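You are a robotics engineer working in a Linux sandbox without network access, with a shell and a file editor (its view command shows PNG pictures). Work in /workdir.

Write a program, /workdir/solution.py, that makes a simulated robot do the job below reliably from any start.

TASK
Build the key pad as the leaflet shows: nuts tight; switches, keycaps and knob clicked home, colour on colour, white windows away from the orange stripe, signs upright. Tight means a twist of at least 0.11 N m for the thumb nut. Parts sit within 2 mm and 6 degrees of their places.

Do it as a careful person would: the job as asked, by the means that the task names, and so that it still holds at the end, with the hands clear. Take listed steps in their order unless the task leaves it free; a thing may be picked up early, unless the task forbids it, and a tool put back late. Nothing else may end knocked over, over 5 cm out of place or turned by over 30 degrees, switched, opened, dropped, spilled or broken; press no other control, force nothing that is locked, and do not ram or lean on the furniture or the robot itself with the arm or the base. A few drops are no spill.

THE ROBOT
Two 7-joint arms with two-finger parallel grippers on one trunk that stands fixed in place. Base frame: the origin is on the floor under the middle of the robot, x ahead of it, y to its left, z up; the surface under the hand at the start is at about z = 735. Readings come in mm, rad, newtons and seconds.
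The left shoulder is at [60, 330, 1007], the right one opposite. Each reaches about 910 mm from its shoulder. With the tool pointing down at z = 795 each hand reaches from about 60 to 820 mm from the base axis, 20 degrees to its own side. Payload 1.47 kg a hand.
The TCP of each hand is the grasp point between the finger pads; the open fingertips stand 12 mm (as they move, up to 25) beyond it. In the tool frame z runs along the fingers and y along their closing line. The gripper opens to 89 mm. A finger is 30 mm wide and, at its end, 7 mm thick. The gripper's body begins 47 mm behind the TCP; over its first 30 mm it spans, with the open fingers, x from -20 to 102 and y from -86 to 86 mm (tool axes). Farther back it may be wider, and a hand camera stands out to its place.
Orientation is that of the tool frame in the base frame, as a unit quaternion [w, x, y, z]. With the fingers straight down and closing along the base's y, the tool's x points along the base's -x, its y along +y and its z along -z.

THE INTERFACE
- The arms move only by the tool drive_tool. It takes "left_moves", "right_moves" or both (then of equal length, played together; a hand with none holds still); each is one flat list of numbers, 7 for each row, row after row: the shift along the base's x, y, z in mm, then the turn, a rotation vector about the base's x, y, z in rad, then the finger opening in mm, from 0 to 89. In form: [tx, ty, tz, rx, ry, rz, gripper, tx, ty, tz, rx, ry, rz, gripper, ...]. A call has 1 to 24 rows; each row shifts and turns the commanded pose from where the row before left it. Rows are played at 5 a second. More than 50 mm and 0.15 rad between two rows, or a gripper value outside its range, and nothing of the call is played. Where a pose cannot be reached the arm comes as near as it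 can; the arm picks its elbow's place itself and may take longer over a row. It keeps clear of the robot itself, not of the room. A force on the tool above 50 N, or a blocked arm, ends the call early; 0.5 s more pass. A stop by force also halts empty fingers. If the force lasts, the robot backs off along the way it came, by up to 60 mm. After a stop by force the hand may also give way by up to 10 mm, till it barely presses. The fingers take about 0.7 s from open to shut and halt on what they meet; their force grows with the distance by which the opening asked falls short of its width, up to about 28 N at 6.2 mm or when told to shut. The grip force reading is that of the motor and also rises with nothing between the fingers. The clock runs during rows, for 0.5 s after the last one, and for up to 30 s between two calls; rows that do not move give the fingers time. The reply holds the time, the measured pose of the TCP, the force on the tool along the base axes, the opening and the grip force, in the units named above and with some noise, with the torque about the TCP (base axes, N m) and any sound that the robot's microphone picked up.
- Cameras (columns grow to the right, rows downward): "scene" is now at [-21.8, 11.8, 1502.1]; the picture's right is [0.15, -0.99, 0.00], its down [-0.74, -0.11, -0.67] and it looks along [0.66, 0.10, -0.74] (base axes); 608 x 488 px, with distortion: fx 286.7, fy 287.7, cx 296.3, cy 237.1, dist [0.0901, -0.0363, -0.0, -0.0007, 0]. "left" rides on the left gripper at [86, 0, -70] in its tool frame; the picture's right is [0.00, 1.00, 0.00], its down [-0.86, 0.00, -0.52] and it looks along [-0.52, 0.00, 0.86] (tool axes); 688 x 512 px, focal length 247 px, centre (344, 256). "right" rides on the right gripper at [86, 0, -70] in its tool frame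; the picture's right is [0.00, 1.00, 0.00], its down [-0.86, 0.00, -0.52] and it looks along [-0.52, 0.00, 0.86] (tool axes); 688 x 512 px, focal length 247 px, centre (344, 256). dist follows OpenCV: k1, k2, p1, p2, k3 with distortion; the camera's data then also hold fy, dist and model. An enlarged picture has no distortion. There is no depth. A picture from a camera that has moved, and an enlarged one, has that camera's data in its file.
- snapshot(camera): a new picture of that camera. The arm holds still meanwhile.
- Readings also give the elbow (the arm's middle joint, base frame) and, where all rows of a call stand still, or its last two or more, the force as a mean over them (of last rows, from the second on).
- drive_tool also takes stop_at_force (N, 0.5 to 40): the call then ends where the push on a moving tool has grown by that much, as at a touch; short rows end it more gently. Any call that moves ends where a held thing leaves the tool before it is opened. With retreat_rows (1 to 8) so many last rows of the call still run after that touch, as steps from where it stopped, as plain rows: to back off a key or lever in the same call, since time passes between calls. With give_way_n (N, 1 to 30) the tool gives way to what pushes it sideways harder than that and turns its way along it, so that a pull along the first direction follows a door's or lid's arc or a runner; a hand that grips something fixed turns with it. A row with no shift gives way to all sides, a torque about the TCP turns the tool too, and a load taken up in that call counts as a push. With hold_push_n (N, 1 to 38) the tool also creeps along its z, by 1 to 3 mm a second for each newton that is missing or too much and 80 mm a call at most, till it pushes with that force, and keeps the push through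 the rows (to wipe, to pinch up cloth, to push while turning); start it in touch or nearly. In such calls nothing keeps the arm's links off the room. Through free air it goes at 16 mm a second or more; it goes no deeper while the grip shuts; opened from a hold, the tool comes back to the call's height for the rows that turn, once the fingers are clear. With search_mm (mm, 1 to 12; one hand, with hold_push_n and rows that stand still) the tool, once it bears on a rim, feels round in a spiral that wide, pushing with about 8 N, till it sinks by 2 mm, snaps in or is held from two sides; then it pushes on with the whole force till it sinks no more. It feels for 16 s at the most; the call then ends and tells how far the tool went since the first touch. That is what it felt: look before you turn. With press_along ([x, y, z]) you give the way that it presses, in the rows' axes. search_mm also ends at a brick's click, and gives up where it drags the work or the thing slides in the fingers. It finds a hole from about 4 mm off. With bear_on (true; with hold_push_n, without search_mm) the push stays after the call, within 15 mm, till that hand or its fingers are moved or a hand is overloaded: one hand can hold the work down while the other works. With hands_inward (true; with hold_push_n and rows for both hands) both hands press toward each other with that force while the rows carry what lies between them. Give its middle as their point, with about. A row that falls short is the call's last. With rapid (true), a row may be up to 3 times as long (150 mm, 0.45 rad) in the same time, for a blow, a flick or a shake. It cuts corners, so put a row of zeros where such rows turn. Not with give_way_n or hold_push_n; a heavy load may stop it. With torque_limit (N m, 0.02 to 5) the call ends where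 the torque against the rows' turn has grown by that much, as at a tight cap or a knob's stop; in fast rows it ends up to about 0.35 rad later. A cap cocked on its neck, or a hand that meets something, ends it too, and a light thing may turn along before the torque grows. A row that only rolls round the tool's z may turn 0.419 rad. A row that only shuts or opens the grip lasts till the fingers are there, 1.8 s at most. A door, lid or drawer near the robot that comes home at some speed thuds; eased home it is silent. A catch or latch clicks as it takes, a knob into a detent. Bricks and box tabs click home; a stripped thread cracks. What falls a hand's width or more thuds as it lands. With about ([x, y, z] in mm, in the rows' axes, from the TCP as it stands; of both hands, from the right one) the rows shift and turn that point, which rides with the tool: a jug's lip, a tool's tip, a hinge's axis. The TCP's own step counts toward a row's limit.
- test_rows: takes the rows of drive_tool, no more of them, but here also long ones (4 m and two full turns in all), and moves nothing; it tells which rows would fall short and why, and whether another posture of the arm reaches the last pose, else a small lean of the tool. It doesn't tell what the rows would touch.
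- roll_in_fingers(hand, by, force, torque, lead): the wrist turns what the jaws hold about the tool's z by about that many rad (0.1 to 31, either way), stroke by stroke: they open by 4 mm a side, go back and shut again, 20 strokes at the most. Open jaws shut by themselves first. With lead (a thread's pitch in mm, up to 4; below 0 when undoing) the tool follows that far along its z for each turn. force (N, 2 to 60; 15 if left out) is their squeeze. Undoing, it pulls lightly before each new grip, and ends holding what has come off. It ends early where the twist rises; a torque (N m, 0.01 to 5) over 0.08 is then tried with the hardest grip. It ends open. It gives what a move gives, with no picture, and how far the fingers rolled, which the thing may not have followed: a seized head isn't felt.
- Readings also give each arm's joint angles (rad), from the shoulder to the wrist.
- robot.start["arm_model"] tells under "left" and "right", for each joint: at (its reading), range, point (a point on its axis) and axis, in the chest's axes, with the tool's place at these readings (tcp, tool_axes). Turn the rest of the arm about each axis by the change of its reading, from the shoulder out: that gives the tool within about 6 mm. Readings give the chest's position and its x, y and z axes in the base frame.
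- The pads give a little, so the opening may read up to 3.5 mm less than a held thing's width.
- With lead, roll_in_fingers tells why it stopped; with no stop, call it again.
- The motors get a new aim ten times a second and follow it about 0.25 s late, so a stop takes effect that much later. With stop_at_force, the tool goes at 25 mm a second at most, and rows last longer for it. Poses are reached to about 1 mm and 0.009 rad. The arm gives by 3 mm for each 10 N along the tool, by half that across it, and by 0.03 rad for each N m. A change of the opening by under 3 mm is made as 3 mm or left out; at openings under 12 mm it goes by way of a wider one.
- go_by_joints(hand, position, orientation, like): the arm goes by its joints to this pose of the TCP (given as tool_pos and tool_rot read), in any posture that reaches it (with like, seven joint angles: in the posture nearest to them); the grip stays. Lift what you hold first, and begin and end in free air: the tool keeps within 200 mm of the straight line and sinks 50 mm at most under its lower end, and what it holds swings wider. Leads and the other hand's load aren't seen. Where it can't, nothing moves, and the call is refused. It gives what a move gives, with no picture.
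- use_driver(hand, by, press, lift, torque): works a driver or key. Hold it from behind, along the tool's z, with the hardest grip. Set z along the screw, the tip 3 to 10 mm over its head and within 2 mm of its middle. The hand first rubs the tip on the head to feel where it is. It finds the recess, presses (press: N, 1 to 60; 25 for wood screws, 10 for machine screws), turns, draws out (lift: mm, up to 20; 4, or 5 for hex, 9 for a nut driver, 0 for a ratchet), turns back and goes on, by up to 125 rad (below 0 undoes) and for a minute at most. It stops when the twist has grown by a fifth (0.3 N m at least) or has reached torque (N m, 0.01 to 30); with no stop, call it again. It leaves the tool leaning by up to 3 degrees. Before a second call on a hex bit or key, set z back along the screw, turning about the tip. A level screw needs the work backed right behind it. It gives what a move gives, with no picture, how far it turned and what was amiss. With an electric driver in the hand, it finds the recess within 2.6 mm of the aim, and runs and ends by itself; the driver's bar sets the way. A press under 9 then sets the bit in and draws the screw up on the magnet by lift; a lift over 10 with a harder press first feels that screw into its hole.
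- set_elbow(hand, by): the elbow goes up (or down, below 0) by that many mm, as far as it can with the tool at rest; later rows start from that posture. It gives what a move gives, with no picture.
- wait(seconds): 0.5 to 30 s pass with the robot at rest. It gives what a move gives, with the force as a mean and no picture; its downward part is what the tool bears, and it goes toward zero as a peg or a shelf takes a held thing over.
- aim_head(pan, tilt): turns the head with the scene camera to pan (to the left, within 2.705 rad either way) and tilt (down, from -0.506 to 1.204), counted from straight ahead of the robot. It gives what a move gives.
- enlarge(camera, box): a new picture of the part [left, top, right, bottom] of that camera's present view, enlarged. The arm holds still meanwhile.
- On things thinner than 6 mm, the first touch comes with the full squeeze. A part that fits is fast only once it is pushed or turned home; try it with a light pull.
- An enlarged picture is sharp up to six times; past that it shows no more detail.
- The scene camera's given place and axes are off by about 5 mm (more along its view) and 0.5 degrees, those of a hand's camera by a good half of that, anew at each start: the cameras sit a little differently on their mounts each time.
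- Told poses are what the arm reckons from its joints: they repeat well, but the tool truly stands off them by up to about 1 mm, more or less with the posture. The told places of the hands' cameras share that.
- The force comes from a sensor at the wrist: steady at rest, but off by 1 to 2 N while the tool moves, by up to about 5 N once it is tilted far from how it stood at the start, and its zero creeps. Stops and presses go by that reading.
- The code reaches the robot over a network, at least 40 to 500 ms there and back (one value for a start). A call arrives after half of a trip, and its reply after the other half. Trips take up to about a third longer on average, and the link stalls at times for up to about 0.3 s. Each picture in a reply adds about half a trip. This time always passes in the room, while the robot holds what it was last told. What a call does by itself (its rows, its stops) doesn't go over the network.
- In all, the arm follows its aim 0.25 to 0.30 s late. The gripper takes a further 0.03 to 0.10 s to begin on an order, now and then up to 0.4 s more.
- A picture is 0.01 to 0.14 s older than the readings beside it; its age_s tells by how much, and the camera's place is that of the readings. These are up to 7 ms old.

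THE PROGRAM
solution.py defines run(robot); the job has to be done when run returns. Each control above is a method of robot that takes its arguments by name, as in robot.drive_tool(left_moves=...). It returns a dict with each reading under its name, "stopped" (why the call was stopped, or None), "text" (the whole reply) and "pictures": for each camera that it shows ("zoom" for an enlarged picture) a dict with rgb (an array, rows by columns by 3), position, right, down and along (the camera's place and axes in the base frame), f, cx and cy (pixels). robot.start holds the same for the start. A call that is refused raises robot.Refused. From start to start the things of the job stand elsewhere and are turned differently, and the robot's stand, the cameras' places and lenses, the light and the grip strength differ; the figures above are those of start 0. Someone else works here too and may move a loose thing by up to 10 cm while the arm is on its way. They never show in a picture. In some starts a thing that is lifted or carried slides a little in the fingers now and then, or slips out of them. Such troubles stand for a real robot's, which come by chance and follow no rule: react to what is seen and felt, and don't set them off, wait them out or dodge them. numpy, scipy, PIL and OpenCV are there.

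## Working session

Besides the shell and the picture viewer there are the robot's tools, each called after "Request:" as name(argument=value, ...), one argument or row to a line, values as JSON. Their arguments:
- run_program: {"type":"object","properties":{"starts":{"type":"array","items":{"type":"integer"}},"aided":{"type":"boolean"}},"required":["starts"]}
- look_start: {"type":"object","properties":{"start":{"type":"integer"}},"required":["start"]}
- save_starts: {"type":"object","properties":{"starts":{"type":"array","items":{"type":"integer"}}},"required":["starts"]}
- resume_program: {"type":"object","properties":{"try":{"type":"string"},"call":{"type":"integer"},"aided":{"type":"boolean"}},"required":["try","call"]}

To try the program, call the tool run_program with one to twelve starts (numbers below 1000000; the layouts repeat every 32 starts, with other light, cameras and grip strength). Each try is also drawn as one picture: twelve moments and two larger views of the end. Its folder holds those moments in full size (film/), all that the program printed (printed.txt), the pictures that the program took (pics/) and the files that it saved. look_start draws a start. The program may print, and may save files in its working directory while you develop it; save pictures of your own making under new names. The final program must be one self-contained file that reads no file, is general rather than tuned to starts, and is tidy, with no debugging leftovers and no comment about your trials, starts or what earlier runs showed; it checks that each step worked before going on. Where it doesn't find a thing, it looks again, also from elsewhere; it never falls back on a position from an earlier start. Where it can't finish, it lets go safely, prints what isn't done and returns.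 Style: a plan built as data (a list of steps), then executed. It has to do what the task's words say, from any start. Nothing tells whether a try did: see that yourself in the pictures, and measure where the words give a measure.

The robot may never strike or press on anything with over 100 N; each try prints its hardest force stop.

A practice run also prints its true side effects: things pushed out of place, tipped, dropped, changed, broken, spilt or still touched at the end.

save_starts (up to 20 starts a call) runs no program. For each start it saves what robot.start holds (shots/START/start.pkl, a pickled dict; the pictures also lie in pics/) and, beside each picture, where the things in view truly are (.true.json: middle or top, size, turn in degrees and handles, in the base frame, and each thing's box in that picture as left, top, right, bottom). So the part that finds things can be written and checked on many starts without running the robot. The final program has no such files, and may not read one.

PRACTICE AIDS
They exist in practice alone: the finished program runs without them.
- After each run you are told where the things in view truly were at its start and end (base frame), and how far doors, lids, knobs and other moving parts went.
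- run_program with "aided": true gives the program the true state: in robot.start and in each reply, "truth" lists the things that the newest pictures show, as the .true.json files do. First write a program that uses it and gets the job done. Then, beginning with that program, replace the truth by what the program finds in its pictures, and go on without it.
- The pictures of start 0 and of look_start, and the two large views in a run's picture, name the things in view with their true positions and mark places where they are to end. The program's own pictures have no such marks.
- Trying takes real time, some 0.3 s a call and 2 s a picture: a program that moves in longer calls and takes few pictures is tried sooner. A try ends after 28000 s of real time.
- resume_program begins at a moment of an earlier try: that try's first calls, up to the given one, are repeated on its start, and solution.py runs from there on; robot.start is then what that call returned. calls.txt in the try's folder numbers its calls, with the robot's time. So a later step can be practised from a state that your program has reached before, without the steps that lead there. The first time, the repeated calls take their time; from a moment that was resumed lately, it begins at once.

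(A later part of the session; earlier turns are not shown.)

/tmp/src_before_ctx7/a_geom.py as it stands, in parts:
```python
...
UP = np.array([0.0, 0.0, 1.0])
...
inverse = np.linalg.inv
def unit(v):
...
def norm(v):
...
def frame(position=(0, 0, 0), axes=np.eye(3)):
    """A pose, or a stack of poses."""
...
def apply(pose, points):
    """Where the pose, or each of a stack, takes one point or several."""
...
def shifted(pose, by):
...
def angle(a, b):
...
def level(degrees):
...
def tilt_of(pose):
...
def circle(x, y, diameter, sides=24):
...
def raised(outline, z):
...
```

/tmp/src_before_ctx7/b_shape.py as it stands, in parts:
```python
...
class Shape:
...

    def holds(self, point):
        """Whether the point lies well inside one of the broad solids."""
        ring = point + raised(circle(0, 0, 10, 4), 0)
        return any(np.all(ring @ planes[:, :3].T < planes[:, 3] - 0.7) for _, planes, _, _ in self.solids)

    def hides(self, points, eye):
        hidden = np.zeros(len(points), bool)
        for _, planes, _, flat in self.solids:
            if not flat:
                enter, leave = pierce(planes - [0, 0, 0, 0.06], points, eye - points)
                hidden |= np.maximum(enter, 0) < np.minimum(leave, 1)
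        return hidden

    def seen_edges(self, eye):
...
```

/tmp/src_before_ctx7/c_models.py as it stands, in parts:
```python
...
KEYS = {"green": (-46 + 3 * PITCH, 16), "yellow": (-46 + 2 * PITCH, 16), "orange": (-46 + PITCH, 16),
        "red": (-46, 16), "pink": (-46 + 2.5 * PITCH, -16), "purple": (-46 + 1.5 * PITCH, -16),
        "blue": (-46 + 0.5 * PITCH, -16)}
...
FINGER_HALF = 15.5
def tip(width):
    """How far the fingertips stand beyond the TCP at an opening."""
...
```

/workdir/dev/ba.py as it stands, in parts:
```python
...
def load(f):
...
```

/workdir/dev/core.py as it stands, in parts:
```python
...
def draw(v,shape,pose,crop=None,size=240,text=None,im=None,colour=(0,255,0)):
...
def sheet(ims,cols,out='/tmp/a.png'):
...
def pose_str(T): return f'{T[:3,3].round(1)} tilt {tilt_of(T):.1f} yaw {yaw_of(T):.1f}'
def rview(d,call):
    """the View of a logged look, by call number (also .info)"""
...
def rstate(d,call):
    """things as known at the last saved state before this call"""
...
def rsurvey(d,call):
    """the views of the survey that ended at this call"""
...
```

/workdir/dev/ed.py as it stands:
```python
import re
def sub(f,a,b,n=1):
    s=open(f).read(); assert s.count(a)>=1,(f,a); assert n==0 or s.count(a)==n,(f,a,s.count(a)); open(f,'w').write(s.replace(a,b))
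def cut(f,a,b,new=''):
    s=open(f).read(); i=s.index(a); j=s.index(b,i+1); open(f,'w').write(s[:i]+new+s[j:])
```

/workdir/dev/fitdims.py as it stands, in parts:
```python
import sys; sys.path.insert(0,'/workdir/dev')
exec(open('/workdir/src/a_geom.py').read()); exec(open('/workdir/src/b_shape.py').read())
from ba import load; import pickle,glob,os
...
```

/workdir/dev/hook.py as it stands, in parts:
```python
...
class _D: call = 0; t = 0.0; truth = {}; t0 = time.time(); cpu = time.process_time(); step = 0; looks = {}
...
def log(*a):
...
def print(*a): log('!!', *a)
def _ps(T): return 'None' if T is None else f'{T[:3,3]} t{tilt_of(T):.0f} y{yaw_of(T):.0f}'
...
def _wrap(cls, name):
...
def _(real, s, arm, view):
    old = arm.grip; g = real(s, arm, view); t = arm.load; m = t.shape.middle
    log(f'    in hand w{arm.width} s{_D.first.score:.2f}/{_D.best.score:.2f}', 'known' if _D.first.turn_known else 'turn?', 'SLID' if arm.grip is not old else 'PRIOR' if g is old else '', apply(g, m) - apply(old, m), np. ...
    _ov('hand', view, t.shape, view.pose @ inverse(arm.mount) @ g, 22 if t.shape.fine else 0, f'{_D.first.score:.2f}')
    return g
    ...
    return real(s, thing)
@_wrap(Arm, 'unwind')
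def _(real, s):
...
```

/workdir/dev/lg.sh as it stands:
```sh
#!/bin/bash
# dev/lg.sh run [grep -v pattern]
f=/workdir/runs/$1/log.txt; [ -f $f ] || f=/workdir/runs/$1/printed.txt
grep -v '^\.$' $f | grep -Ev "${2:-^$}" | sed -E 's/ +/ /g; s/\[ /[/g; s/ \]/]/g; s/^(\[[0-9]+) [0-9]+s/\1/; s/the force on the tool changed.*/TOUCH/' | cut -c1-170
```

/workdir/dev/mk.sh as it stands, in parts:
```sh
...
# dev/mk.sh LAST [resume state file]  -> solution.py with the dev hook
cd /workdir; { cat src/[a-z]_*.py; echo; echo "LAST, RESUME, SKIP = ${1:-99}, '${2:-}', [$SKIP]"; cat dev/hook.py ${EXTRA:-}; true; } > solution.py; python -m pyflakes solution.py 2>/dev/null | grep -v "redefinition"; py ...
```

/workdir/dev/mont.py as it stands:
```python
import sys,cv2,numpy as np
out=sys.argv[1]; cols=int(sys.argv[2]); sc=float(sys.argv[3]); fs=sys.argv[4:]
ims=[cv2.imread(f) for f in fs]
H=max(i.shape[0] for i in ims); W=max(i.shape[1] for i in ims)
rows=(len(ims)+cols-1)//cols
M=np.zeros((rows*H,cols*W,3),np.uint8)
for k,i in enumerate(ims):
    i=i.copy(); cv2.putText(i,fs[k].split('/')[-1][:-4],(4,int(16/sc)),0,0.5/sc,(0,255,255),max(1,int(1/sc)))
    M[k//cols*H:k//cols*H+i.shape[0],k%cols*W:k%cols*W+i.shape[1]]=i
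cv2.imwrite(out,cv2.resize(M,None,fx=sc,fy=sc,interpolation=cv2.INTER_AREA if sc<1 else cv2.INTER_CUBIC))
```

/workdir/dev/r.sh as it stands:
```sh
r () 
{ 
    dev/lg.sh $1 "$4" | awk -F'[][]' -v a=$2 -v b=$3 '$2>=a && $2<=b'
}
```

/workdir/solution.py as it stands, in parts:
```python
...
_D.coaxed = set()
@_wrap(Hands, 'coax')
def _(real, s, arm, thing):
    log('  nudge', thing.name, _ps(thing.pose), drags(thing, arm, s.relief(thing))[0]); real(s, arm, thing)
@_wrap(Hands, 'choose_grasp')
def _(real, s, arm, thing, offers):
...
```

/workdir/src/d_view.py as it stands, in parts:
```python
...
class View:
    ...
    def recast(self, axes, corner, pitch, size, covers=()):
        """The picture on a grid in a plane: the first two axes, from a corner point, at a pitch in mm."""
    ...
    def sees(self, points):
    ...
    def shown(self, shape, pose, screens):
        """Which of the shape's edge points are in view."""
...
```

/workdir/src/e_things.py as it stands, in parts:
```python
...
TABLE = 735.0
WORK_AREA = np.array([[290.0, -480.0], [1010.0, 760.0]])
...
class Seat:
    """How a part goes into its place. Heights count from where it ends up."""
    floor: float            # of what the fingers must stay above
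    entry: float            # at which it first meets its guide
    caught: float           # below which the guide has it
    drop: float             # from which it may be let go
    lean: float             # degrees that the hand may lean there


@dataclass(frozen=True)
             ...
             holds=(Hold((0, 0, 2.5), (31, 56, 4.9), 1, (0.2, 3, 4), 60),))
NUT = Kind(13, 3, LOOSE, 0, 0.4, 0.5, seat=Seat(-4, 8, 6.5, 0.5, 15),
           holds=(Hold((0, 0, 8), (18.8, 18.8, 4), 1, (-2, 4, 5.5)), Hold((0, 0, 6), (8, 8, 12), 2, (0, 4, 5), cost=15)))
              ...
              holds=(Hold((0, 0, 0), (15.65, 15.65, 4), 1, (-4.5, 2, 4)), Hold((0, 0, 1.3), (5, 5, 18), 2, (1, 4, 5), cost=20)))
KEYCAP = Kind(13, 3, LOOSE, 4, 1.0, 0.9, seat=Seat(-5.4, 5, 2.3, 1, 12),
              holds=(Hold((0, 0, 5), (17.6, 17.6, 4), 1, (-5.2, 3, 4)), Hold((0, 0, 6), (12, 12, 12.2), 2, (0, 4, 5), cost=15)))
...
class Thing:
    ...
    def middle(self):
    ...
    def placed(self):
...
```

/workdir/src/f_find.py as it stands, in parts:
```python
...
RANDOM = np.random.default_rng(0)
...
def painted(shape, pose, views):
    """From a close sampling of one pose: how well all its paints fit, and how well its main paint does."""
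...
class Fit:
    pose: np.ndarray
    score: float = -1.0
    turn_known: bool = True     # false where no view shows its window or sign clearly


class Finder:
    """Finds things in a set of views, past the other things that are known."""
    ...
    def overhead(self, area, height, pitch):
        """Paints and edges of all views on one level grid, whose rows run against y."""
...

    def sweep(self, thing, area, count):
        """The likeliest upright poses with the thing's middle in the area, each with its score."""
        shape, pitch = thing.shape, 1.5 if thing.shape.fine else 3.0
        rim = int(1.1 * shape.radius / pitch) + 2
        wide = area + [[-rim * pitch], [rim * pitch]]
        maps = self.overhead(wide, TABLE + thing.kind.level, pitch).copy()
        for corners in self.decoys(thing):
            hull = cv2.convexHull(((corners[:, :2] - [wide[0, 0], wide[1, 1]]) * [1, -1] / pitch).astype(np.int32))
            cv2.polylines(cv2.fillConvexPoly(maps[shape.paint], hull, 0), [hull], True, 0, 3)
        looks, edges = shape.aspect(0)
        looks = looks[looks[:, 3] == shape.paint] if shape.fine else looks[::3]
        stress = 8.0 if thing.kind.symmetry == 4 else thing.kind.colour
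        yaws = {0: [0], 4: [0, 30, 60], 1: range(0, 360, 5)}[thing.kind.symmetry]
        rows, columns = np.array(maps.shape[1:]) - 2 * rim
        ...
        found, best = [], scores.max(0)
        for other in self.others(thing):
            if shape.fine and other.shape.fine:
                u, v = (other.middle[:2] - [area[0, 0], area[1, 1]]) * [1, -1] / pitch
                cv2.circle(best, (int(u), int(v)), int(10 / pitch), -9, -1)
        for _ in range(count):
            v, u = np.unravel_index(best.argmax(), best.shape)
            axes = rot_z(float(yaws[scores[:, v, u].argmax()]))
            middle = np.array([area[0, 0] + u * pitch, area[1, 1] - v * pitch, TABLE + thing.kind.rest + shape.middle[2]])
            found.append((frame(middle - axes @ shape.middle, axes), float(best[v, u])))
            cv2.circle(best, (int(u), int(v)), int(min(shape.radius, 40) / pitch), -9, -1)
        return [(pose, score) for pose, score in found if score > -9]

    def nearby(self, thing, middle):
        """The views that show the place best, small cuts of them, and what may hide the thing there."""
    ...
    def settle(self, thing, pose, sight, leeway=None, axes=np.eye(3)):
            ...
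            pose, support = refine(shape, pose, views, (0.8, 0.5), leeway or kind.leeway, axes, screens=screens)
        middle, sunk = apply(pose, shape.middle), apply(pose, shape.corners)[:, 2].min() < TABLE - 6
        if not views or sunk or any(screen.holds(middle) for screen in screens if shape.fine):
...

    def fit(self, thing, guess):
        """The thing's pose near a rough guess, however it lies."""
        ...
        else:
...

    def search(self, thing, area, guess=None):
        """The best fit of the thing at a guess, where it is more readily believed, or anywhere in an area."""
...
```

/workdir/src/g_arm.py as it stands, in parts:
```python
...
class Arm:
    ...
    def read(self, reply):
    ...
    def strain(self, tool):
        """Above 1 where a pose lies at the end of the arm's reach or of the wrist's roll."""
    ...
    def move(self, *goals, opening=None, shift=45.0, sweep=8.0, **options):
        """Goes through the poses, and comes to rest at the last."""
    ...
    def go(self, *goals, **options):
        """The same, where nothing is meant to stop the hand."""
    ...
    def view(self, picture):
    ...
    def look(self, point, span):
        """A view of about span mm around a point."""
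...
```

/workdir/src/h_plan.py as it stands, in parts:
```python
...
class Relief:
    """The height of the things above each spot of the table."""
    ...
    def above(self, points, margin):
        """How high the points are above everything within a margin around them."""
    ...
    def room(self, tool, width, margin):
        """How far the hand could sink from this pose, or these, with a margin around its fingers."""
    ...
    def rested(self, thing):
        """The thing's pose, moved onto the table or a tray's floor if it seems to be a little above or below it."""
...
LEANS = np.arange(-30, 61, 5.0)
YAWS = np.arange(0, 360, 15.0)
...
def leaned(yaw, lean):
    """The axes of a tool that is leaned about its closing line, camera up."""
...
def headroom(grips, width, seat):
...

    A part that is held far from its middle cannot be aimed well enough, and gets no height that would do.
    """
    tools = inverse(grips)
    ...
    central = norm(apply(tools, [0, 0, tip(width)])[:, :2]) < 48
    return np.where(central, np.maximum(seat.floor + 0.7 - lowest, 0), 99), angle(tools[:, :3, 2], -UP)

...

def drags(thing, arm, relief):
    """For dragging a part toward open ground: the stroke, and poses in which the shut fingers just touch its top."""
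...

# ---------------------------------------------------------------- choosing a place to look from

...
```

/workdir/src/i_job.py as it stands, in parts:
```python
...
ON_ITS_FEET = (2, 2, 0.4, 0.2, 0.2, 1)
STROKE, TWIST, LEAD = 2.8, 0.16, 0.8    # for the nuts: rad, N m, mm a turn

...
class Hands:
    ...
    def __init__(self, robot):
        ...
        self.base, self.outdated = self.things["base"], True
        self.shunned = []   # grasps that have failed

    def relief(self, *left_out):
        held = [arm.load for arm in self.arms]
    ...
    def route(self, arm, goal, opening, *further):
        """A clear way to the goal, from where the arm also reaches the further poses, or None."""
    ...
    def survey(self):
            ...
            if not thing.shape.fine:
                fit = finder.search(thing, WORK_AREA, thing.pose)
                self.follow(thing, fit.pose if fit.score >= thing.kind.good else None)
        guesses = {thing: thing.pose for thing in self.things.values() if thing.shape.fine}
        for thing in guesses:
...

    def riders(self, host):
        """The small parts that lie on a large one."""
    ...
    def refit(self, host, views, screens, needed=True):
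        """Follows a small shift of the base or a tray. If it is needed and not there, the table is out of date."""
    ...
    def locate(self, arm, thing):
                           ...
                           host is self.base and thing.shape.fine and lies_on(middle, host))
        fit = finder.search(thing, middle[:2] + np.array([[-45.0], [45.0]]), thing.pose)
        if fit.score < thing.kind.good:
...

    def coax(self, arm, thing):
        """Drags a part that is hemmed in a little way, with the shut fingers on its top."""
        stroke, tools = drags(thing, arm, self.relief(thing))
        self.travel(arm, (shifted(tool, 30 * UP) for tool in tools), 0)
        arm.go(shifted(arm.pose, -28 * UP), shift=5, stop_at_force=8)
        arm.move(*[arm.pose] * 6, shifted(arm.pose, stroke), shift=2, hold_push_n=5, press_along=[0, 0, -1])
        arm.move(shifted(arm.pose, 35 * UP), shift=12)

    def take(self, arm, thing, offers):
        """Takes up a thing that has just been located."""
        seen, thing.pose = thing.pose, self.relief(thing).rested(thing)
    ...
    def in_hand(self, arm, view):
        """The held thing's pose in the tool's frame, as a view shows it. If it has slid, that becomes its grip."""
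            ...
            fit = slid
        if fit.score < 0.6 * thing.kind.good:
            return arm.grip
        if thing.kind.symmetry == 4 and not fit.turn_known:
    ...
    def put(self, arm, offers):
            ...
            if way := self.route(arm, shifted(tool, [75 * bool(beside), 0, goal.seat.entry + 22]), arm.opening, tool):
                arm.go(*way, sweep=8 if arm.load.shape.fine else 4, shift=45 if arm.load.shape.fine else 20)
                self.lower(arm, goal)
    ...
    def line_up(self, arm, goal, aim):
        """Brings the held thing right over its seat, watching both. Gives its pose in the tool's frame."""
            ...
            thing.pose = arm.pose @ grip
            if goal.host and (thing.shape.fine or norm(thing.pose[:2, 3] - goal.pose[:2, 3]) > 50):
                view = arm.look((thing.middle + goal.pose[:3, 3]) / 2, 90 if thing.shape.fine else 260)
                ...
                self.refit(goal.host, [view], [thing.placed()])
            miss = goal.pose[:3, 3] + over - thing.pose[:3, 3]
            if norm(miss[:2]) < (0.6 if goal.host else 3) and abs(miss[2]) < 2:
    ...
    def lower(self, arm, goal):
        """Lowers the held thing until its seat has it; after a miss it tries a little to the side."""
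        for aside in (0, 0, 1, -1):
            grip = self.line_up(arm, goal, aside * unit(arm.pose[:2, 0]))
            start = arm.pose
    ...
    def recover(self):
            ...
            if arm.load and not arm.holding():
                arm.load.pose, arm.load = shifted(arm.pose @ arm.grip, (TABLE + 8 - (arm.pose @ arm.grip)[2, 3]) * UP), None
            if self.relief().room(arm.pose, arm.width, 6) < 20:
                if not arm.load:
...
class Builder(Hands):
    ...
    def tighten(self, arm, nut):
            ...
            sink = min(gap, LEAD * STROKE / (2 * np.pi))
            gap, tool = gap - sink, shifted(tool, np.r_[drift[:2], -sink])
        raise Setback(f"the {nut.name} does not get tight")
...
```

```bash
cd /workdir && python - <<'EOF'
import pickle
T=pickle.load(open('runs/021_start7/truth.pkl','rb'))
for c in (77,79,81,82,83,87,89,92,121,122,123,124,125,127,129,131,133,135,163,164,165,167,168):
    print(c,[(t['centre'],t['yaw'],t['tilt']) for t in T.get(c,[]) if t['name'] in('key pad base','circuit board')])
EOF
. dev/r.sh; r 021_start7 118 136 'state|hover|refit|in hand|grasp' | sed "s/drive {'stop_at_force': 5}//; s/rise 0.0//; s/w 55.9//" | cut -c1-110 | tr '\n' ' '; echo; r 021_start11 374 475 'state|refit|lined|in hand' | cut -c1-150; r 021_start9 168 190 'state|refit'
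```

```text
77 [([421.0, 0.0, 752.0], -90.0, 0), ([813.0, 362.0, 796.0], -97.0, 0)]
79 [([421.0, 0.0, 752.0], -90.0, 0), ([493.0, -1.0, 805.0], -85.0, 2)]
81 [([421.0, 0.0, 752.0], -90.0, 0), ([492.0, -1.0, 804.0], -85.0, 2)]
82 [([421.0, 0.0, 752.0], -90.0, 0), ([423.0, -3.0, 787.0], -90.0, 1)]
83 [([421.0, 0.0, 752.0], -90.0, 0), ([423.0, -3.0, 779.0], -90.0, 0)]
87 [([421.0, 0.0, 752.0], -90.0, 0), ([419.0, -3.0, 779.0], -85.0, 1)]
89 [([421.0, 0.0, 752.0], -90.0, 0), ([420.0, -3.0, 779.0], -85.0, 1)]
92 [([421.0, 0.0, 752.0], -90.0, 0), ([418.0, -3.0, 779.0], -85.0, 1)]
121 [([421.0, 0.0, 752.0], -90.0, 0), ([499.0, -2.0, 806.0], -90.0, 1)]
122 [([421.0, 0.0, 752.0], -90.0, 0), ([423.0, -2.0, 786.0], -90.0, 0)]
123 [([421.0, 0.0, 752.0], -90.0, 0), ([424.0, -2.0, 779.0], -90.0, 0)]
124 [([421.0, 0.0, 752.0], -90.0, 0), ([422.0, -1.0, 786.0], -90.0, 0)]
125 [([421.0, 0.0, 752.0], -90.0, 0), ([424.0, -2.0, 786.0], -90.0, 1)]
127 [([421.0, 0.0, 752.0], -90.0, 0), ([424.0, -2.0, 786.0], -91.0, 1)]
129 [([421.0, 0.0, 752.0], -90.0, 0), ([424.0, -2.0, 786.0], -91.0, 1)]
131 [([421.0, 0.0, 752.0], -90.0, 0), ([424.0, -2.0, 786.0], -91.0, 1)]
133 [([421.0, 0.0, 752.0], -90.0, 0), ([423.0, -1.0, 787.0], -91.0, 1)]
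135 [([421.0, 0.0, 752.0], -90.0, 0), ([423.0, -3.0, 779.0], -91.0, 1)]
163 [([421.0, 0.0, 752.0], -90.0, 0), ([500.0, -2.0, 805.0], -93.0, 0)]
164 [([421.0, 0.0, 752.0], -90.0, 0), ([423.0, -2.0, 786.0], -90.0, 0)]
165 [([421.0, 0.0, 752.0], -90.0, 0), ([423.0, -1.0, 779.0], -90.0, 0)]
167 [([421.0, 0.0, 752.0], -90.0, 0), ([424.0, -2.0, 785.0], -92.0, 0)]
168 [([421.0, 0.0, 752.0], -90.0, 0), ([423.0, -1.0, 773.0], -92.0, 5)]
[122] lined up [-0.4 -0. 19.]  [123]  [422.9, -45.8, 800.4] F [0.5, 0.2, -0.1] w 6.0 TOUCH [125] lined up [0.1 0.2 19.]  [126]  [423.2, -46.1, 800.5] F [0.3, 0.0, 0.2] w 6.0 TOUCH [129] lined up [0.1 0.5 19.2]  [130]  [423.9, -46.6, 800.3] F [0.4, -0.1, 0.0] w 6.0 TOUCH [134] lined up [0.1 -0.8 18.5]  [135]  [421.6, -46.2, 800.3] F [0.4, -0.2, 0.1] w 6.0 TOUCH [136] !! board: the board does not go into its place 
[374] locate green switch l s1.28 known [435. -17.4 761.3] t0 y-90 moved [0.1 0.1 -1.2] OFFSET [0.1 0.5 0.6] | err [-0. -0.4 -0.4] true t0 y-90.0
[374] ==== STEP 6 yellow switch
[380] locate yellow switch l s1.52 TURN? [610.3 469.3 742.] t109 y5 moved [-0.6 -0.1 0.5] | err [-0.5 -0.5 -0.5] true t110 y-174.0
[380] nudge yellow switch [610.3 469.3 742.5] t109 y5 [-5.2 19.3 0.]
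[384] drive {'hold_push_n': 5, 'press_along': [0, 0, -1]} [605.8, 490.1, 766.0] F [0.5, -0.3, 0.1] w 0.0 
[385] !! yellow switch: the left hand had no grasp on the yellow switch
[394] locate yellow switch l s1.51 TURN? [611.1 469.3 742.8] t109 y4 moved [0.8 -0. 0.3] | err [0.3 -0.6 0.4] true t110 y-176.0
[394] nudge yellow switch [611.1 469.3 742.5] t109 y4 [-5.2 19.3 0.]
[399] drive {'hold_push_n': 5, 'press_along': [0, 0, -1]} [606.2, 490.2, 774.2] F [-0.2, -0.2, 4.1] w 0.0 
[400] !! yellow switch: the left hand had no grasp on the yellow switch
[409] locate yellow switch l s1.56 TURN? [610.7 469.3 742.3] t110 y179 moved [-0.4 -0.1 -0.2] | err [0.9 -0.7 -0.2] true t110 y179.0
[409] nudge yellow switch [610.7 469.3 742.5] t110 y179 [-10. 17.3 0.]
[414] drive {'hold_push_n': 5, 'press_along': [0, 0, -1]} [604.0, 486.8, 776.1] F [-0.2, -1.6, 6.6] w 0.0 
[415] !! yellow switch: the left hand had no grasp on the yellow switch
[449] survey; missing []
[457] locate yellow switch l s1.72 TURN? [608.1 478.2 742.4] t110 y87 moved [-0.3 0.3 0.6] | err [0.3 0.2 -0.] true t110 y178.0
[458] grasp worth -24 w16+12 lean 10 rel 109 at [-0. -0. 28.1] strain 0.09 roll -22 way 1
[460] hover e0.84 shift [0.1 -0.2 0.1]
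[469] drive {'stop_at_force': 5} [455.3, 256.7, 765.9] F [0.4, -0.4, 0.5] w 16.1 TOUCH
[469] lowered on table [459.7 241.2 742.6] t74 y15 [-0.1 0.5 0.3]
[168] roll_ 0.574 [403.4, 73.6, 796.3] F [0.2, -0.3, -0.3] w 28.9 fingers rolled: 2.793
[172] roll_ 0.6 [398.6, 71.7, 796.7] F [0.1, -0.4, -0.2] w 28.9 fingers rolled: 2.793
[176] roll_ 0.588 [405.9, 73.4, 796.7] F [0.1, -0.3, -0.3] w 28.9 fingers rolled: 2.793
[177] !! left nut: the left nut does not get tight
[186] locate left nut r s1.27 known [401. 72.5 763.7] t1 y-170 moved [0.7 -1.6 -1.8] OFFSET [0.4 3.4 0.8] | err [-1. 0.4 -0.3] true t0 y117.0
```

```bash
cd /workdir && for s in 7 9 11 14 15 35; do grep -E "nudge purple|locate purple|press_along" runs/021_start$s/log.txt | grep -A2 "nudge purple" | grep -v "^--" | sed -E "s/ +/ /g; s/drive \{.*\}//; s/\| err.*//; s/locate purple [a-z]+ . //; s/ w 0.0//; s/^\[[0-9]+\]//; s/nudge purple//" | paste - - - | cut -c1-220; done; rm -f /tmp/a.png; o=runs/021_start11/ov; python dev/mont.py /tmp/a.png 4 0.9 $(ls $o/0377* $o/0380* $o/0409* $o/0457* 2>/dev/null)
```

```text
  switch [726.2 462.6 746.7] t49 y-61 [-17.3 10. 0. ]	  [710.0, 473.7, 778.6] F [1.0, -0.2, 4.9] 	 s1.16 TURN? [719.9 468. 746.1] t110 y109 moved [-6.7 5.6 -1.9] 
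  keycap [596. -80.7 739.3] t1 y-99 [-10. -17.3 0. ]	  [588.0, -95.3, 775.2] F [1.7, 3.9, 5.1] 	 s1.80 known [596.4 -81.5 739.4] t0 y-99 moved [ 0.3 -0.8 0.1] 
  switch [460.4 397.8 742.5] t110 y88 [-19.3 -5.2 0. ]	  [439.3, 394.3, 775.6] F [-1.3, -0.3, 4.0] 	 s1.62 known [451.7 376.3 742.3] t35 y-86 moved [ -7.5 -20.9 1.3] 
  keycap [ 548.9 -110.3 739.2] t2 y-85 [ -5.2 -19.3 0. ]	  [543.6, -128.6, 775.8] F [1.8, 0.9, 4.5] 	 s1.61 known [ 549.3 -110.3 739.4] t1 y-86 moved [0.5 0.1 0.2] 
  keycap [ 540.5 -125.8 738.9] t2 y-21 [ 5.2 -19.3 0. ]	  [546.4, -143.7, 775.3] F [1.8, 1.4, 5.3] 	 s1.72 known [ 541.8 -126.4 739.1] t2 y-21 moved [ 1.5 -0.5 0.2] 
  switch [478.8 242.1 742.6] t111 y110 [-20. 0. 0.]	  [459.7, 243.8, 774.4] F [2.6, 0.4, 4.8] 	 s1.39 TURN? [466.4 241.7 742.1] t110 y108 moved [-12.4 -0.4 -0.5] 
  keycap [ 509.1 -258.9 739.3] t1 y126 [-5.2 19.3 0. ]	  [502.2, -239.6, 771.2] F [0.1, -0.4, 0.1] 	 s1.73 known [ 509.3 -258.1 740.1] t0 y126 moved [0.2 0.9 0.8] 
  switch [537. 453.1 745.5] t69 y91 [-19.3 -5.2 0. ]	  [517.0, 449.7, 778.7] F [-0.5, -1.5, 3.5] 	 s1.53 known [537. 452.1 745.8] t53 y95 moved [-0. -1.2 0.7] 
  keycap [ 618. -104.2 739. ] t1 y-81 [ -5.2 -19.3 0. ]	  [614.5, -122.4, 775.0] F [0.4, 2.7, 5.4] 	 s1.77 known [ 618.6 -105.5 739.1] t1 y-81 moved [ 0.7 -1.1 0. ] 
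  switch [522.9 138.6 742.6] t110 y65 [-17.3 -10. 0. ]	  [505.3, 127.2, 776.7] F [-0.1, -1.7, 4.6] 	  [353.6, -125.0, 782.4] F [0.7, 0.0, 0.1] 
  keycap [560. 15.2 739.1] t2 y-88 [-10. 17.3 0. ]	  [550.7, 32.8, 771.5] F [0.9, 0.1, -0.1] 	 s1.76 known [561. 15.4 739.5] t2 y-89 moved [ 1. -0.1 0.5] 
```

View /tmp/a.png

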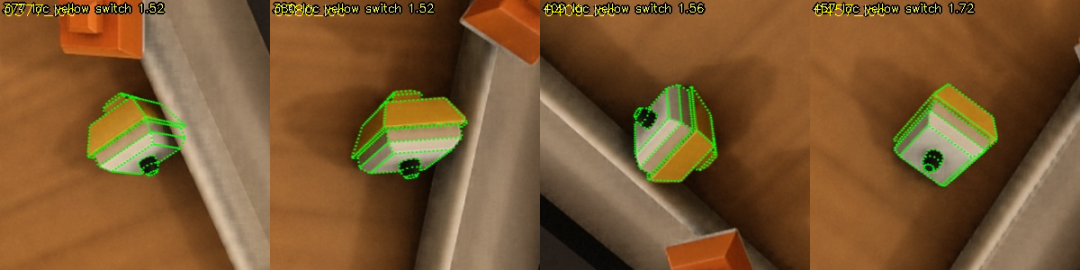

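```bash
cd /workdir
cat > /tmp/k1.py <<'EOF'
exec(open('dev/core.py').read())
import resource
for s in sys.argv[1:]:
    d=f'021_start{s}'; T=rstate(d,35); V=rsurvey(d,35); F=Finder(V,T.values()); out=[]
    for n in('knob','left nut','right nut'):
        t=T[n]
        if t.pose is None: out.append(n+' none'); continue
        f=F.fit(t,t.pose); out.append(f'{n[:2]} {f.score:.2f} col {painted(t.shape,f.pose,F.nearby(t,t.middle)[1])[1]:.2f}')
        if n=='knob':
            for p,pr in F.sweep(t,WORK_AREA,5):
                g=F.fit(t,p); m=apply(g.pose,t.shape.middle)
                out.append('*' if norm(m-t.middle)<6 else f'({g.score:.2f} {painted(t.shape,g.pose,F.nearby(t,m)[1])[1]:.1f})')
    L=open(f'runs/{d}/log.txt').read()
    for c in re.findall(r'\[(\d+)\] locate knob',L):
        c=int(c); T=rstate(d,c); t=T['knob']; calls=sorted(k for k in pickle.load(open(f'runs/{d}/looks.pkl','rb')) if k<=c)[-2:]
        F=Finder([rview(d,k) for k in calls],T.values()); f=F.search(t,t.middle[:2]+np.array([[-45.],[45]]),t.pose)
        out.append(f'| {f.score:.2f} {painted(t.shape,f.pose,F.nearby(t,apply(f.pose,t.shape.middle))[1])[1]:.2f}')
    print(s,*out,'rss',resource.getrusage(0).ru_maxrss//1024,flush=True)
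EOF
export OMP_NUM_THREADS=1; python /tmp/k1.py 7 8 9 11 > /tmp/p1.txt & python /tmp/k1.py 13 14 15 35 > /tmp/p2.txt; wait; cat /tmp/p1.txt /tmp/p2.txt
```

```text
7 kn 0.75 col 0.01 * (0.38 0.0) (0.35 -0.9) (0.26 0.0) (0.38 0.4) le 1.13 col 0.52 ri 1.10 col 0.46 | 1.02 0.01 | 1.11 0.88 | 1.09 0.86 rss 420
8 kn 0.61 col 0.01 * (0.44 0.0) (0.31 -0.6) (-1.00 -0.9) (0.17 -0.2) le 1.07 col 0.49 ri 0.98 col 0.54 | 0.68 0.00 | 0.80 0.00 | 1.00 0.00 | 0.58 0.00 rss 436
9 kn 0.69 col 0.01 * (0.57 -0.3) (0.68 0.0) (0.43 0.0) (0.42 -0.1) le 1.06 col 0.55 ri 0.91 col 0.36 | 0.91 0.00 | 0.86 0.86 | 1.06 0.88 rss 442
11 kn 0.70 col -0.02 * (0.29 0.0) (0.37 -0.4) (0.52 0.0) (0.44 0.0) le 1.07 col 0.48 ri 0.84 col 0.10 | 0.94 -0.01 | 1.13 0.75 | 1.14 0.84 rss 446
13 kn 0.75 col 0.01 * (0.35 -0.2) (0.51 -0.8) (0.30 0.0) (0.71 0.0) le 1.06 col 0.49 ri 1.06 col 0.48 rss 422
14 kn 0.77 col 0.08 * (0.36 -0.2) (0.45 -0.6) (0.58 0.0) (0.29 0.0) le 1.07 col 0.48 ri 0.99 col 0.32 | 0.93 0.16 | 0.93 0.88 | 1.10 0.84 rss 438
15 kn 0.78 col 0.03 * (0.07 0.0) (0.30 -0.1) (-1.00 -0.1) (0.46 0.0) le 1.09 col 0.48 ri 1.07 col 0.47 | 0.94 -0.16 | 1.05 0.76 | 1.05 0.71 rss 445
35 kn 0.85 col 0.00 (0.50 -0.1) (0.16 -0.1) (0.48 0.0) * (0.51 0.0) le 1.02 col 0.37 ri 0.95 col 0.12 | 0.70 0.00 | 1.00 0.00 | 0.57 0.00 | 0.99 -0.00 | 1.14 0.84 | 1.13 0.87 rss 445
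```

```bash
cd /workdir && cat > /tmp/e4.py <<'EOF'
exec(open('/workdir/dev/ed.py').read())
F,B='src/f_find.py','src/b_shape.py'
cut(B,'    def holds(self, point):','    def hides(')
cut(F,'        middle, sunk = apply(pose, shape.middle)','    def fit(self','''        core = apply(pose, shape.middle) + raised(circle(0, 0, 10, 4), 1.5)
        buried = shape.fine and any(screen.hides(core, core[0] + 999 * UP).sum() > 1 for screen in screens)
        if not views or buried or apply(pose, shape.corners)[:, 2].min() < TABLE - 6:
            return Fit(pose)
        facing = sum(len(shape.seen_edges(apply(inverse(pose), view.eye))) for view in views)
        support *= min(1, 2 * sum(len(view.shown(shape, pose, screens)) for view in views) / facing) if shape.fine else 1
        paint, colour = painted(shape, pose, cuts)
        return Fit(pose, support + kind.colour * (paint + min(colour, 0)) + 0.4 * max(max(marks) - 0.4, 0), support, turn_known)

''')
sub(F,'''    score: float = -1.0
''','''    score: float = -1.0
    support: float = 0.0        # the part of the score that comes from its edges
''')
EOF
python /tmp/e4.py; cat > /tmp/k2.py <<'EOF'
exec(open('dev/core.py').read())
ims=[]
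for s in sys.argv[2:]:
    d=f'021_start{s}'; L=open(f'runs/{d}/log.txt').read(); out=[]
    for c in [int(c) for c in re.findall(r'\[(\d+)\] survey',L)][:2]:
        T=rstate(d,c+1); V=rsurvey(d,c); F=Finder(V,T.values()); t=T['knob']; t.pose=rstate(d,35)['knob'].pose
        f=F.fit(t,t.pose); out.append(f'| {f.score:.2f}')
        for p,pr in F.sweep(t,WORK_AREA,6):
            g=F.fit(t,p); m=apply(g.pose,t.shape.middle)
            out.append(f'*{pr:.2f}' if norm(m-t.middle)<6 else f'{g.score:.2f}/{pr:.2f}')
            if g.score>.45 and (norm(m-t.middle)>6 or c<40): ims.append(draw(F.nearby(t,m)[0][0],t.shape,g.pose,25,150,f'{g.score:.2f} t{tilt_of(g.pose):.0f} z{m[2]:.0f}'))
    print(s,*out,flush=True)
pickle.dump(ims,open(sys.argv[1],'wb'))
EOF
export OMP_NUM_THREADS=1; rm -f /tmp/a.png; python /tmp/k2.py /tmp/i1 7 8 9 11 > /tmp/p1.txt & python /tmp/k2.py /tmp/i2 13 14 15 35 > /tmp/p2.txt; wait; cat /tmp/p1.txt /tmp/p2.txt; python -c "
exec(open('dev/core.py').read())
sheet(pickle.load(open('/tmp/i1','rb'))+pickle.load(open('/tmp/i2','rb')),7)"
```

```text
7 | 0.75 *0.62 -1.00/0.49 -1.00/0.48 -1.00/0.47 0.38/0.46 -1.00/0.45
8 | 0.64 *0.71 -1.00/0.47 -1.00/0.44 -1.00/0.43 0.17/0.41 -1.00/0.41 | 0.72 *0.74 -1.00/0.41 -1.00/0.40 -1.00/0.40 -1.00/0.39 0.37/0.38
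9 | 0.72 *0.68 -1.00/0.53 -1.00/0.51 0.37/0.48 0.21/0.47 -1.00/0.46
11 | 0.70 *0.68 -1.00/0.51 -1.00/0.50 -1.00/0.49 0.35/0.47 -1.00/0.47 | 0.77 *0.66 0.28/0.39 -1.00/0.37 -1.00/0.37 0.15/0.37 0.23/0.36
13 | 0.75 *0.65 0.35/0.53 0.51/0.51 0.29/0.49 -1.00/0.48 -1.00/0.46 | 0.77 *0.62 0.32/0.47 -1.00/0.42 -1.00/0.41 -1.00/0.39 -1.00/0.36
14 | 0.78 *0.80 0.28/0.50 0.41/0.49 -1.00/0.48 -1.00/0.48 0.36/0.48 | 0.82 *0.75 0.49/0.54 -1.00/0.54 -1.00/0.53 -1.00/0.53 -1.00/0.50
15 | 0.78 *0.78 -1.00/0.51 0.10/0.46 -1.00/0.44 -1.00/0.42 0.17/0.41 | 0.70 *0.77 -1.00/0.56 -1.00/0.47 -1.00/0.46 -1.00/0.44 -1.00/0.43
35 | -1.00 -1.00/0.54 0.16/0.51 0.47/0.49 -1.00/0.48 -1.00/0.46 0.34/0.46 | -1.00 0.66/0.52 0.15/0.51 -1.00/0.49 -1.00/0.48 -1.00/0.43 -1.00/0.41
```

View /tmp/a.png

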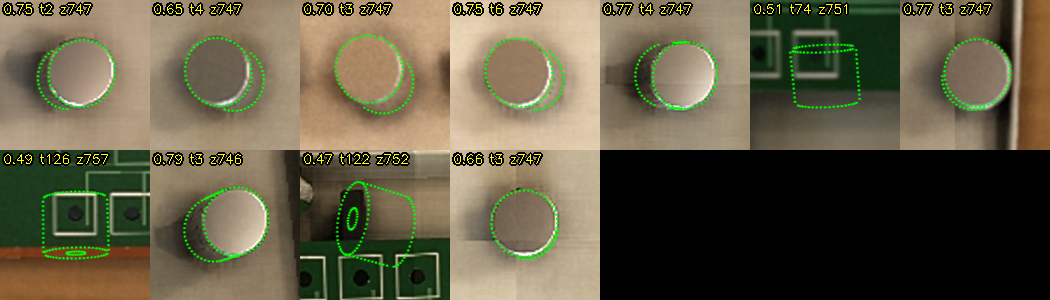

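```bash
cd /workdir && rm -f /tmp/a.png; OMP_NUM_THREADS=1 python - <<'EOF'
exec(open('dev/core.py').read())
d='021_start35'; T=rstate(d,36); V=rsurvey(d,35); F=Finder(V,T.values()); t=T['knob']; m=rstate(d,1400)['knob'].middle; print(m,[bool(v.sees(m)) for v in V],apply(inverse(T['keycap tray'].pose),m))
print([f'{pr:.2f}'+'*'*int(norm(p[:2,3]-m[:2])<6) for p,pr in F.sweep(t,WORK_AREA,20)])
ims=[]
for v in V:
    if v.sees(m):
        top=v.recast(np.diag([1,-1,-1]),np.r_[m[:2]+[-30,30],755],1.5,(40,40))
        ims+=[cv2.resize(top.rgb[...,::-1],(200,200),interpolation=0),cv2.resize(np.dstack([(np.abs(top.edges)*255).astype(np.uint8)]*3),(200,200),interpolation=0)]
sheet(ims,4)
EOF
```

```text
[654.19 -36.26 746.02] [False, True, True, True, True] [53.92  7.7  11.92]
['0.54', '0.51', '0.49', '0.48', '0.46', '0.46', '0.44*', '0.44', '0.44', '0.43', '0.42', '0.42', '0.42', '0.42', '0.41', '0.39', '0.39', '0.37', '0.37', '0.37']
```

View /tmp/a.png

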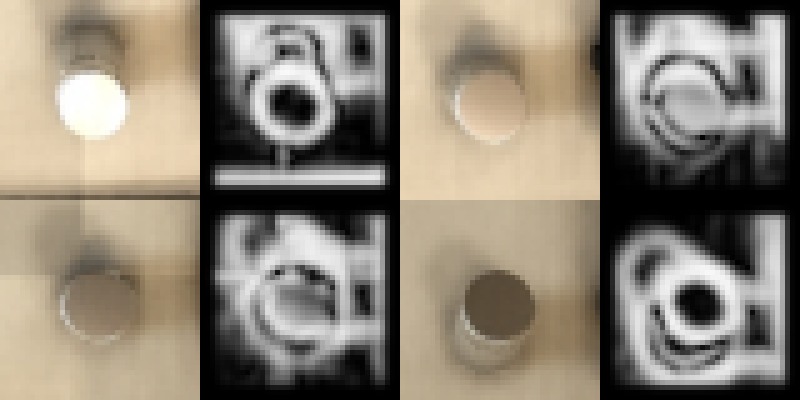

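```bash
cd /workdir && cat > /tmp/e5.py <<'EOF'
exec(open('/workdir/dev/ed.py').read())
J,F,E,G,H='src/i_job.py','src/f_find.py','src/e_things.py','src/g_arm.py','src/h_plan.py'
sub(F,'''    def sweep(self, thing, area, count):
        """The likeliest upright poses with the thing's middle in the area, each with its score."""''','''    def sweep(self, thing, area, count, floor):
        """The likeliest upright poses on a floor, with the thing's middle in the area, each with its score."""''')
sub(F,'self.overhead(wide, TABLE + thing.kind.level, pitch)','self.overhead(wide, floor + thing.kind.level, pitch)')
sub(F,'TABLE + thing.kind.rest + shape.middle[2]','floor + thing.kind.rest + shape.middle[2]')
s=open(F).read(); i=s.index('    def search(')
open(F,'w').write(s[:i]+'''    def search(self, thing, area, guesses):
        """The best fit of the thing at a guess, where it is more readily believed, or anywhere in an area.

        A small part that is not on the table or in a tray is also searched for as high up as the key pad.
        """
        good, guesses = thing.kind.good, [guess for guess in guesses if guess is not None]
        best = max([Fit(None)] + [self.fit(thing, guess) for guess in guesses], key=lambda fit: fit.score)
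        for floor, enough in [(TABLE, good + 0.25), (TABLE + 22, good), (TABLE + 36, good)][:3 if thing.shape.fine else 1]:
            found = self.sweep(thing, area, 10 if thing.shape.fine else 2, floor) if best.score < enough else []
            for pose, promise in found:
                if best.score < good or promise > 0.7 * found[0][1]:
                    best = max(best, self.fit(thing, pose), key=lambda fit: fit.score)
        if best.score > 0 and any(norm(best.pose[:3, 3] - guess[:3, 3]) < 3 and angle(best.pose[:3, 2], guess[:3, 2]) < 10
                                  for guess in guesses[:1]):
            best.score += 0.2
        return best


''')
sub(J,'finder.search(thing, WORK_AREA, thing.pose)','finder.search(thing, WORK_AREA, self.guesses(thing))')
sub(J,'guesses = {thing: thing.pose for thing in','guesses = {thing: self.guesses(thing) for thing in')
sub(J,'np.array([[-45.0], [45.0]]), thing.pose)','np.array([[-45.0], [45.0]]), self.guesses(thing))')
sub(J,'''    def riders(self, host):''','''    def guesses(self, thing):
        """Where the thing was last, and its place on the base if it has been over that."""
        return [thing.pose, self.base.pose @ thing.place if thing is self.offered and self.base.pose is not None else None]

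    def riders(self, host):''')
sub(J,'''        self.shunned = []   # grasps that have failed
''','''        self.shunned = []   # grasps that have failed
        self.offered = None     # the part that was last held over the base
''')
sub(J,'''                arm.go(*way, sweep=8 if''','''                self.offered = arm.load if goal.host is self.base else self.offered
                arm.go(*way, sweep=8 if''')
sub(J,'''                arm.load.pose, arm.load = shifted(arm.pose @ arm.grip, (TABLE + 8 - (arm.pose @ arm.grip)[2, 3]) * UP), None
''','''                fall = self.relief().above(apply(arm.pose @ arm.grip, arm.load.shape.corners), 0).min()
                arm.load.pose, arm.load = shifted(arm.pose @ arm.grip, -max(fall, 0) * UP), None
''')
# in hand by edges
sub(J,'''        if fit.score < 0.6 * thing.kind.good:
''','''        if fit.support < 0.35:
''')
# aims
sub(J,'''        for aside in (0, 0, 1, -1):
            grip = self.line_up(arm, goal, aside * unit(arm.pose[:2, 0]))''','''        for aside in AIMS if goal.host else AIMS[:1]:
            grip = self.line_up(arm, goal, arm.pose[:2, :2] @ aside)''')
sub(J,'''STROKE, TWIST''','''AIMS = [(0, 0), (1, 0), (-1, 0), (0, 1), (0, -1), (2, 0), (-2, 0), (1, 1), (-1, -1), (1, -1), (-1, 1)]
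STROKE, TWIST''')
cut(J,'''            if goal.host and (thing.shape.fine or norm(''','''            miss = goal.pose''','''            if goal.host:
                view = arm.look((thing.middle + goal.pose[:3, 3]) / 2, 90 if thing.shape.fine else 260)
                grip = self.in_hand(arm, view)
                thing.pose = arm.pose @ grip
                if thing.shape.fine or norm(thing.pose[:2, 3] - goal.pose[:2, 3]) > 50:
                    self.refit(goal.host, [view], [thing.placed()])
''')
sub(J,'np.r_[drift[:2], -sink]','np.r_[drift[:2] / 2, -sink]')
# pushes
cut(H,'def drags(','# ---------------------------------------------------------------- choosing a place to look','''def pushes(thing, arm, relief):
    """Ways to push a part toward open ground with the shut fingers, the surest first: where they start, and the stroke."""
    corners, ways, own = apply(thing.pose, thing.shape.corners), level(YAWS), Relief([thing])
    paths = raised(corners[:, :2], corners[:, 2].min() + 3) + np.multiply.outer([6, 12, 20], ways)[:, :, None]
    free = sum((relief.above(paths, margin) > 0).mean((0, 2)) for margin in (0, 6, 12))
    options = []
    for k, lean in zip(RANDOM.integers(len(ways), size=12000), RANDOM.choice(LEANS, 12000)):
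        spot = RANDOM.choice(corners) - 8 * ways[k] + RANDOM.uniform(-6, 6, 3)
        tool = frame(spot, leaned(RANDOM.uniform(0, 360), lean)) @ frame((FINGER_HALF * np.sign(lean), 0, -tip(0)))
        path = shifted(tool, np.outer(np.arange(0, 21, 4), ways[k]))
        if own.room(tool, 0, 1) > 1 and (bite := -own.room(path[2], 0, 0)) > 1.5 and relief.room(path, 0, 1) > 1:
            if arm.strain(path).max() < 0.95:
                options.append((free[k] + min(bite, 8) / 12 - abs(lean) / 200, tool, 20 * ways[k]))
    return [option[1:] for option in sorted(options, key=lambda option: -option[0])]


''')
cut(J,'    def coax(self','    def take(self','''    def coax(self, arm, thing):
        """Pushes a part that is hemmed in a little way."""
        for tool, stroke in pushes(thing, arm, self.relief(thing))[:8]:
            if way := self.route(arm, shifted(tool, 35 * UP), 0, tool, shifted(tool, stroke)):
                arm.go(*way, opening=0)
                arm.go(tool, shift=3, stop_at_force=5)
                arm.move(shifted(tool, stroke), shift=3, stop_at_force=8)
                return arm.move(shifted(arm.pose, -stroke / 10), shifted(arm.pose, 35 * UP - stroke / 10), shift=12)

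''')
# firm grips at seats
sub(E,'''    lean: float             # degrees that the hand may lean there
''','''    lean: float             # degrees that the hand may lean there
    firm: float = 99.0      # that the fingertips have to reach down to, for a grip that bears a bump
''')
sub(E,'Seat(-5.4, 5, 2.3, 1, 12)','Seat(-5.4, 5, 3.1, 1, 12, 6.5)')
sub(E,'Seat(-4, 8, 6.5, 0.5, 15)','Seat(-4, 8, 6.7, 0.5, 15, 8.5)')
sub(H,'''    A part that is held far from its middle cannot be aimed well enough, and gets no height that would do.
''','''    A part that is held far from its middle, or only just, cannot be aimed well enough, and gets no height that would do.
''')
sub(H,'np.where(central, np.maximum','np.where(central & (lowest < seat.firm), np.maximum')
K='dev/hook.py'
sub(K,"s{_D.first.score:.2f}/{_D.best.score:.2f}'","e{_D.first.support:.2f} s{_D.first.score:.2f}/{_D.best.score:.2f}'")
sub(K,"@_wrap(Arm, 'unwind')","""@_wrap(Hands, 'coax')
def _(real, s, arm, thing):
    log('  nudge', thing.name, _ps(thing.pose)); log('  pushed' if real(s, arm, thing) else '  no push')
@_wrap(Arm, 'unwind')""")
EOF
python /tmp/e5.py; SKIP="" dev/mk.sh 99; cat > /tmp/k3.py <<'EOF'
exec(open('dev/core.py').read())
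a=Arm(FakeRobot,'left'); a.pose=a.rest
for d,c,n in(('019_start1',700,'purple switch'),('021_start11',390,'yellow switch'),('021_start11',390,'red keycap')):
    T=rstate(d,c); t=T[n]; R=Relief([x for x in T.values() if x is not t]); t.pose=R.rested(t); t0=time.time()
    P=pushes(t,a,R); print(n,len(P),t.middle,[(apply(k,[0,0,tip(0)])-t.middle,k[:3,2],s) for k,s in P[:2]],f'{time.time()-t0:.1f}')
for d,c,n in(('021_start8',905,'yellow keycap'),):
    T=rstate(d,c); t=T[n]; F=Finder([rview(d,k) for k in(902,905)],T.values()); f=F.search(t,t.middle[:2]+np.array([[-45.],[45]]),[t.pose,T['base'].pose@t.place]); print(f.score,pose_str(f.pose))
for d,c in(('021_start8',939),('021_start13',1066)):
    T=rstate(d,c); t=T['yellow keycap']; t.pose=None; F=Finder(rsurvey(d,c),T.values()); t0=time.time()
    f=F.search(t,WORK_AREA,[None,T['base'].pose@t.place]); print(f.score,pose_str(f.pose),time.time()-t0,[round(F.fit(T[k+' keycap'],T['base'].pose@T[k+' keycap'].place).score,2) for k in list(KEYS)[2:]])
EOF
cat > /tmp/k4.py <<'EOF'
exec(open('dev/core.py').read())
for s in (7,9,13,14):
    d=f'021_start{s}'; L=open(f'runs/{d}/log.txt').read(); looks=sorted(pickle.load(open(f'runs/{d}/looks.pkl','rb'))); out=[]
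    for k,col in enumerate(KEYS):
        c=int(re.search(rf'\[(\d+)\] ==== STEP {k+6} ',L).group(1)); T=rstate(d,c); t=T[col+' keycap']
        F=Finder([rview(d,q) for q in looks if c-5<q<=c],T.values()); f=F.fit(t,T['base'].pose@t.place); out.append(f'{f.score:.2f}')
    print(s,out,flush=True)
EOF
export OMP_NUM_THREADS=1; python /tmp/k3.py > /tmp/p1.txt & python /tmp/k4.py > /tmp/p2.txt; wait; cat /tmp/p1.txt /tmp/p2.txt
```

```text
purple switch 30 [742.74 438.48 742.14] [(array([  9.16, -18.99,  11.62]), array([ 0.7 , -0.12, -0.71]), array([ 0., 20.,  0.])), (array([ 13.28, -17.68,  17.77]), array([ 0.81, -0.09, -0.57]), array([ 0., 20.,  0.]))] 4.6
yellow switch 95 [611.53 469.46 742.05] [(array([-10.87,  11.21,  11.96]), array([ 0.1 ,  0.41, -0.91]), array([14.14, 14.14,  0.  ])), (array([-18.96,  12.18,   8.51]), array([-0.05,  0.17, -0.98]), array([17.32, 10.  ,  0.  ]))] 5.0
red keycap 139 [ 614.59 -103.34  745.29] [(array([27.89, -8.76,  0.1 ]), array([ 0.16, -0.08, -0.98]), array([-19.32,   5.18,   0.  ])), (array([-26.42,  -7.77,  -0.51]), array([-0.07, -0.05, -1.  ]), array([14.14, 14.14,  0.  ]))] 4.4
1.4944145057163274 [417.6   4.6 768. ] tilt 3.4 yaw -89.7
1.6085604378007499 [417.4   4.4 768.9] tilt 3.3 yaw -91.7 1.3211266994476318 [np.float64(0.42), np.float64(0.38), np.float64(0.44), np.float64(0.5), np.float64(0.49)]
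1.593442761361904 [436.9   3.2 767.5] tilt 3.1 yaw -91.1 1.2918133735656738 [np.float64(0.32), np.float64(0.42), np.float64(0.8), np.float64(0.47), np.float64(0.85)]
7 ['0.27', '0.51', '0.54', '0.48', '0.55', '0.52', '0.58']
9 ['-0.03', '0.57', '0.61', '0.52', '0.56', '0.69', '0.62']
13 ['0.35', '0.43', '0.64', '0.53', '0.46', '0.36', '0.38']
14 ['0.14', '0.32', '0.43', '0.34', '0.39', '0.41', '0.40']
```

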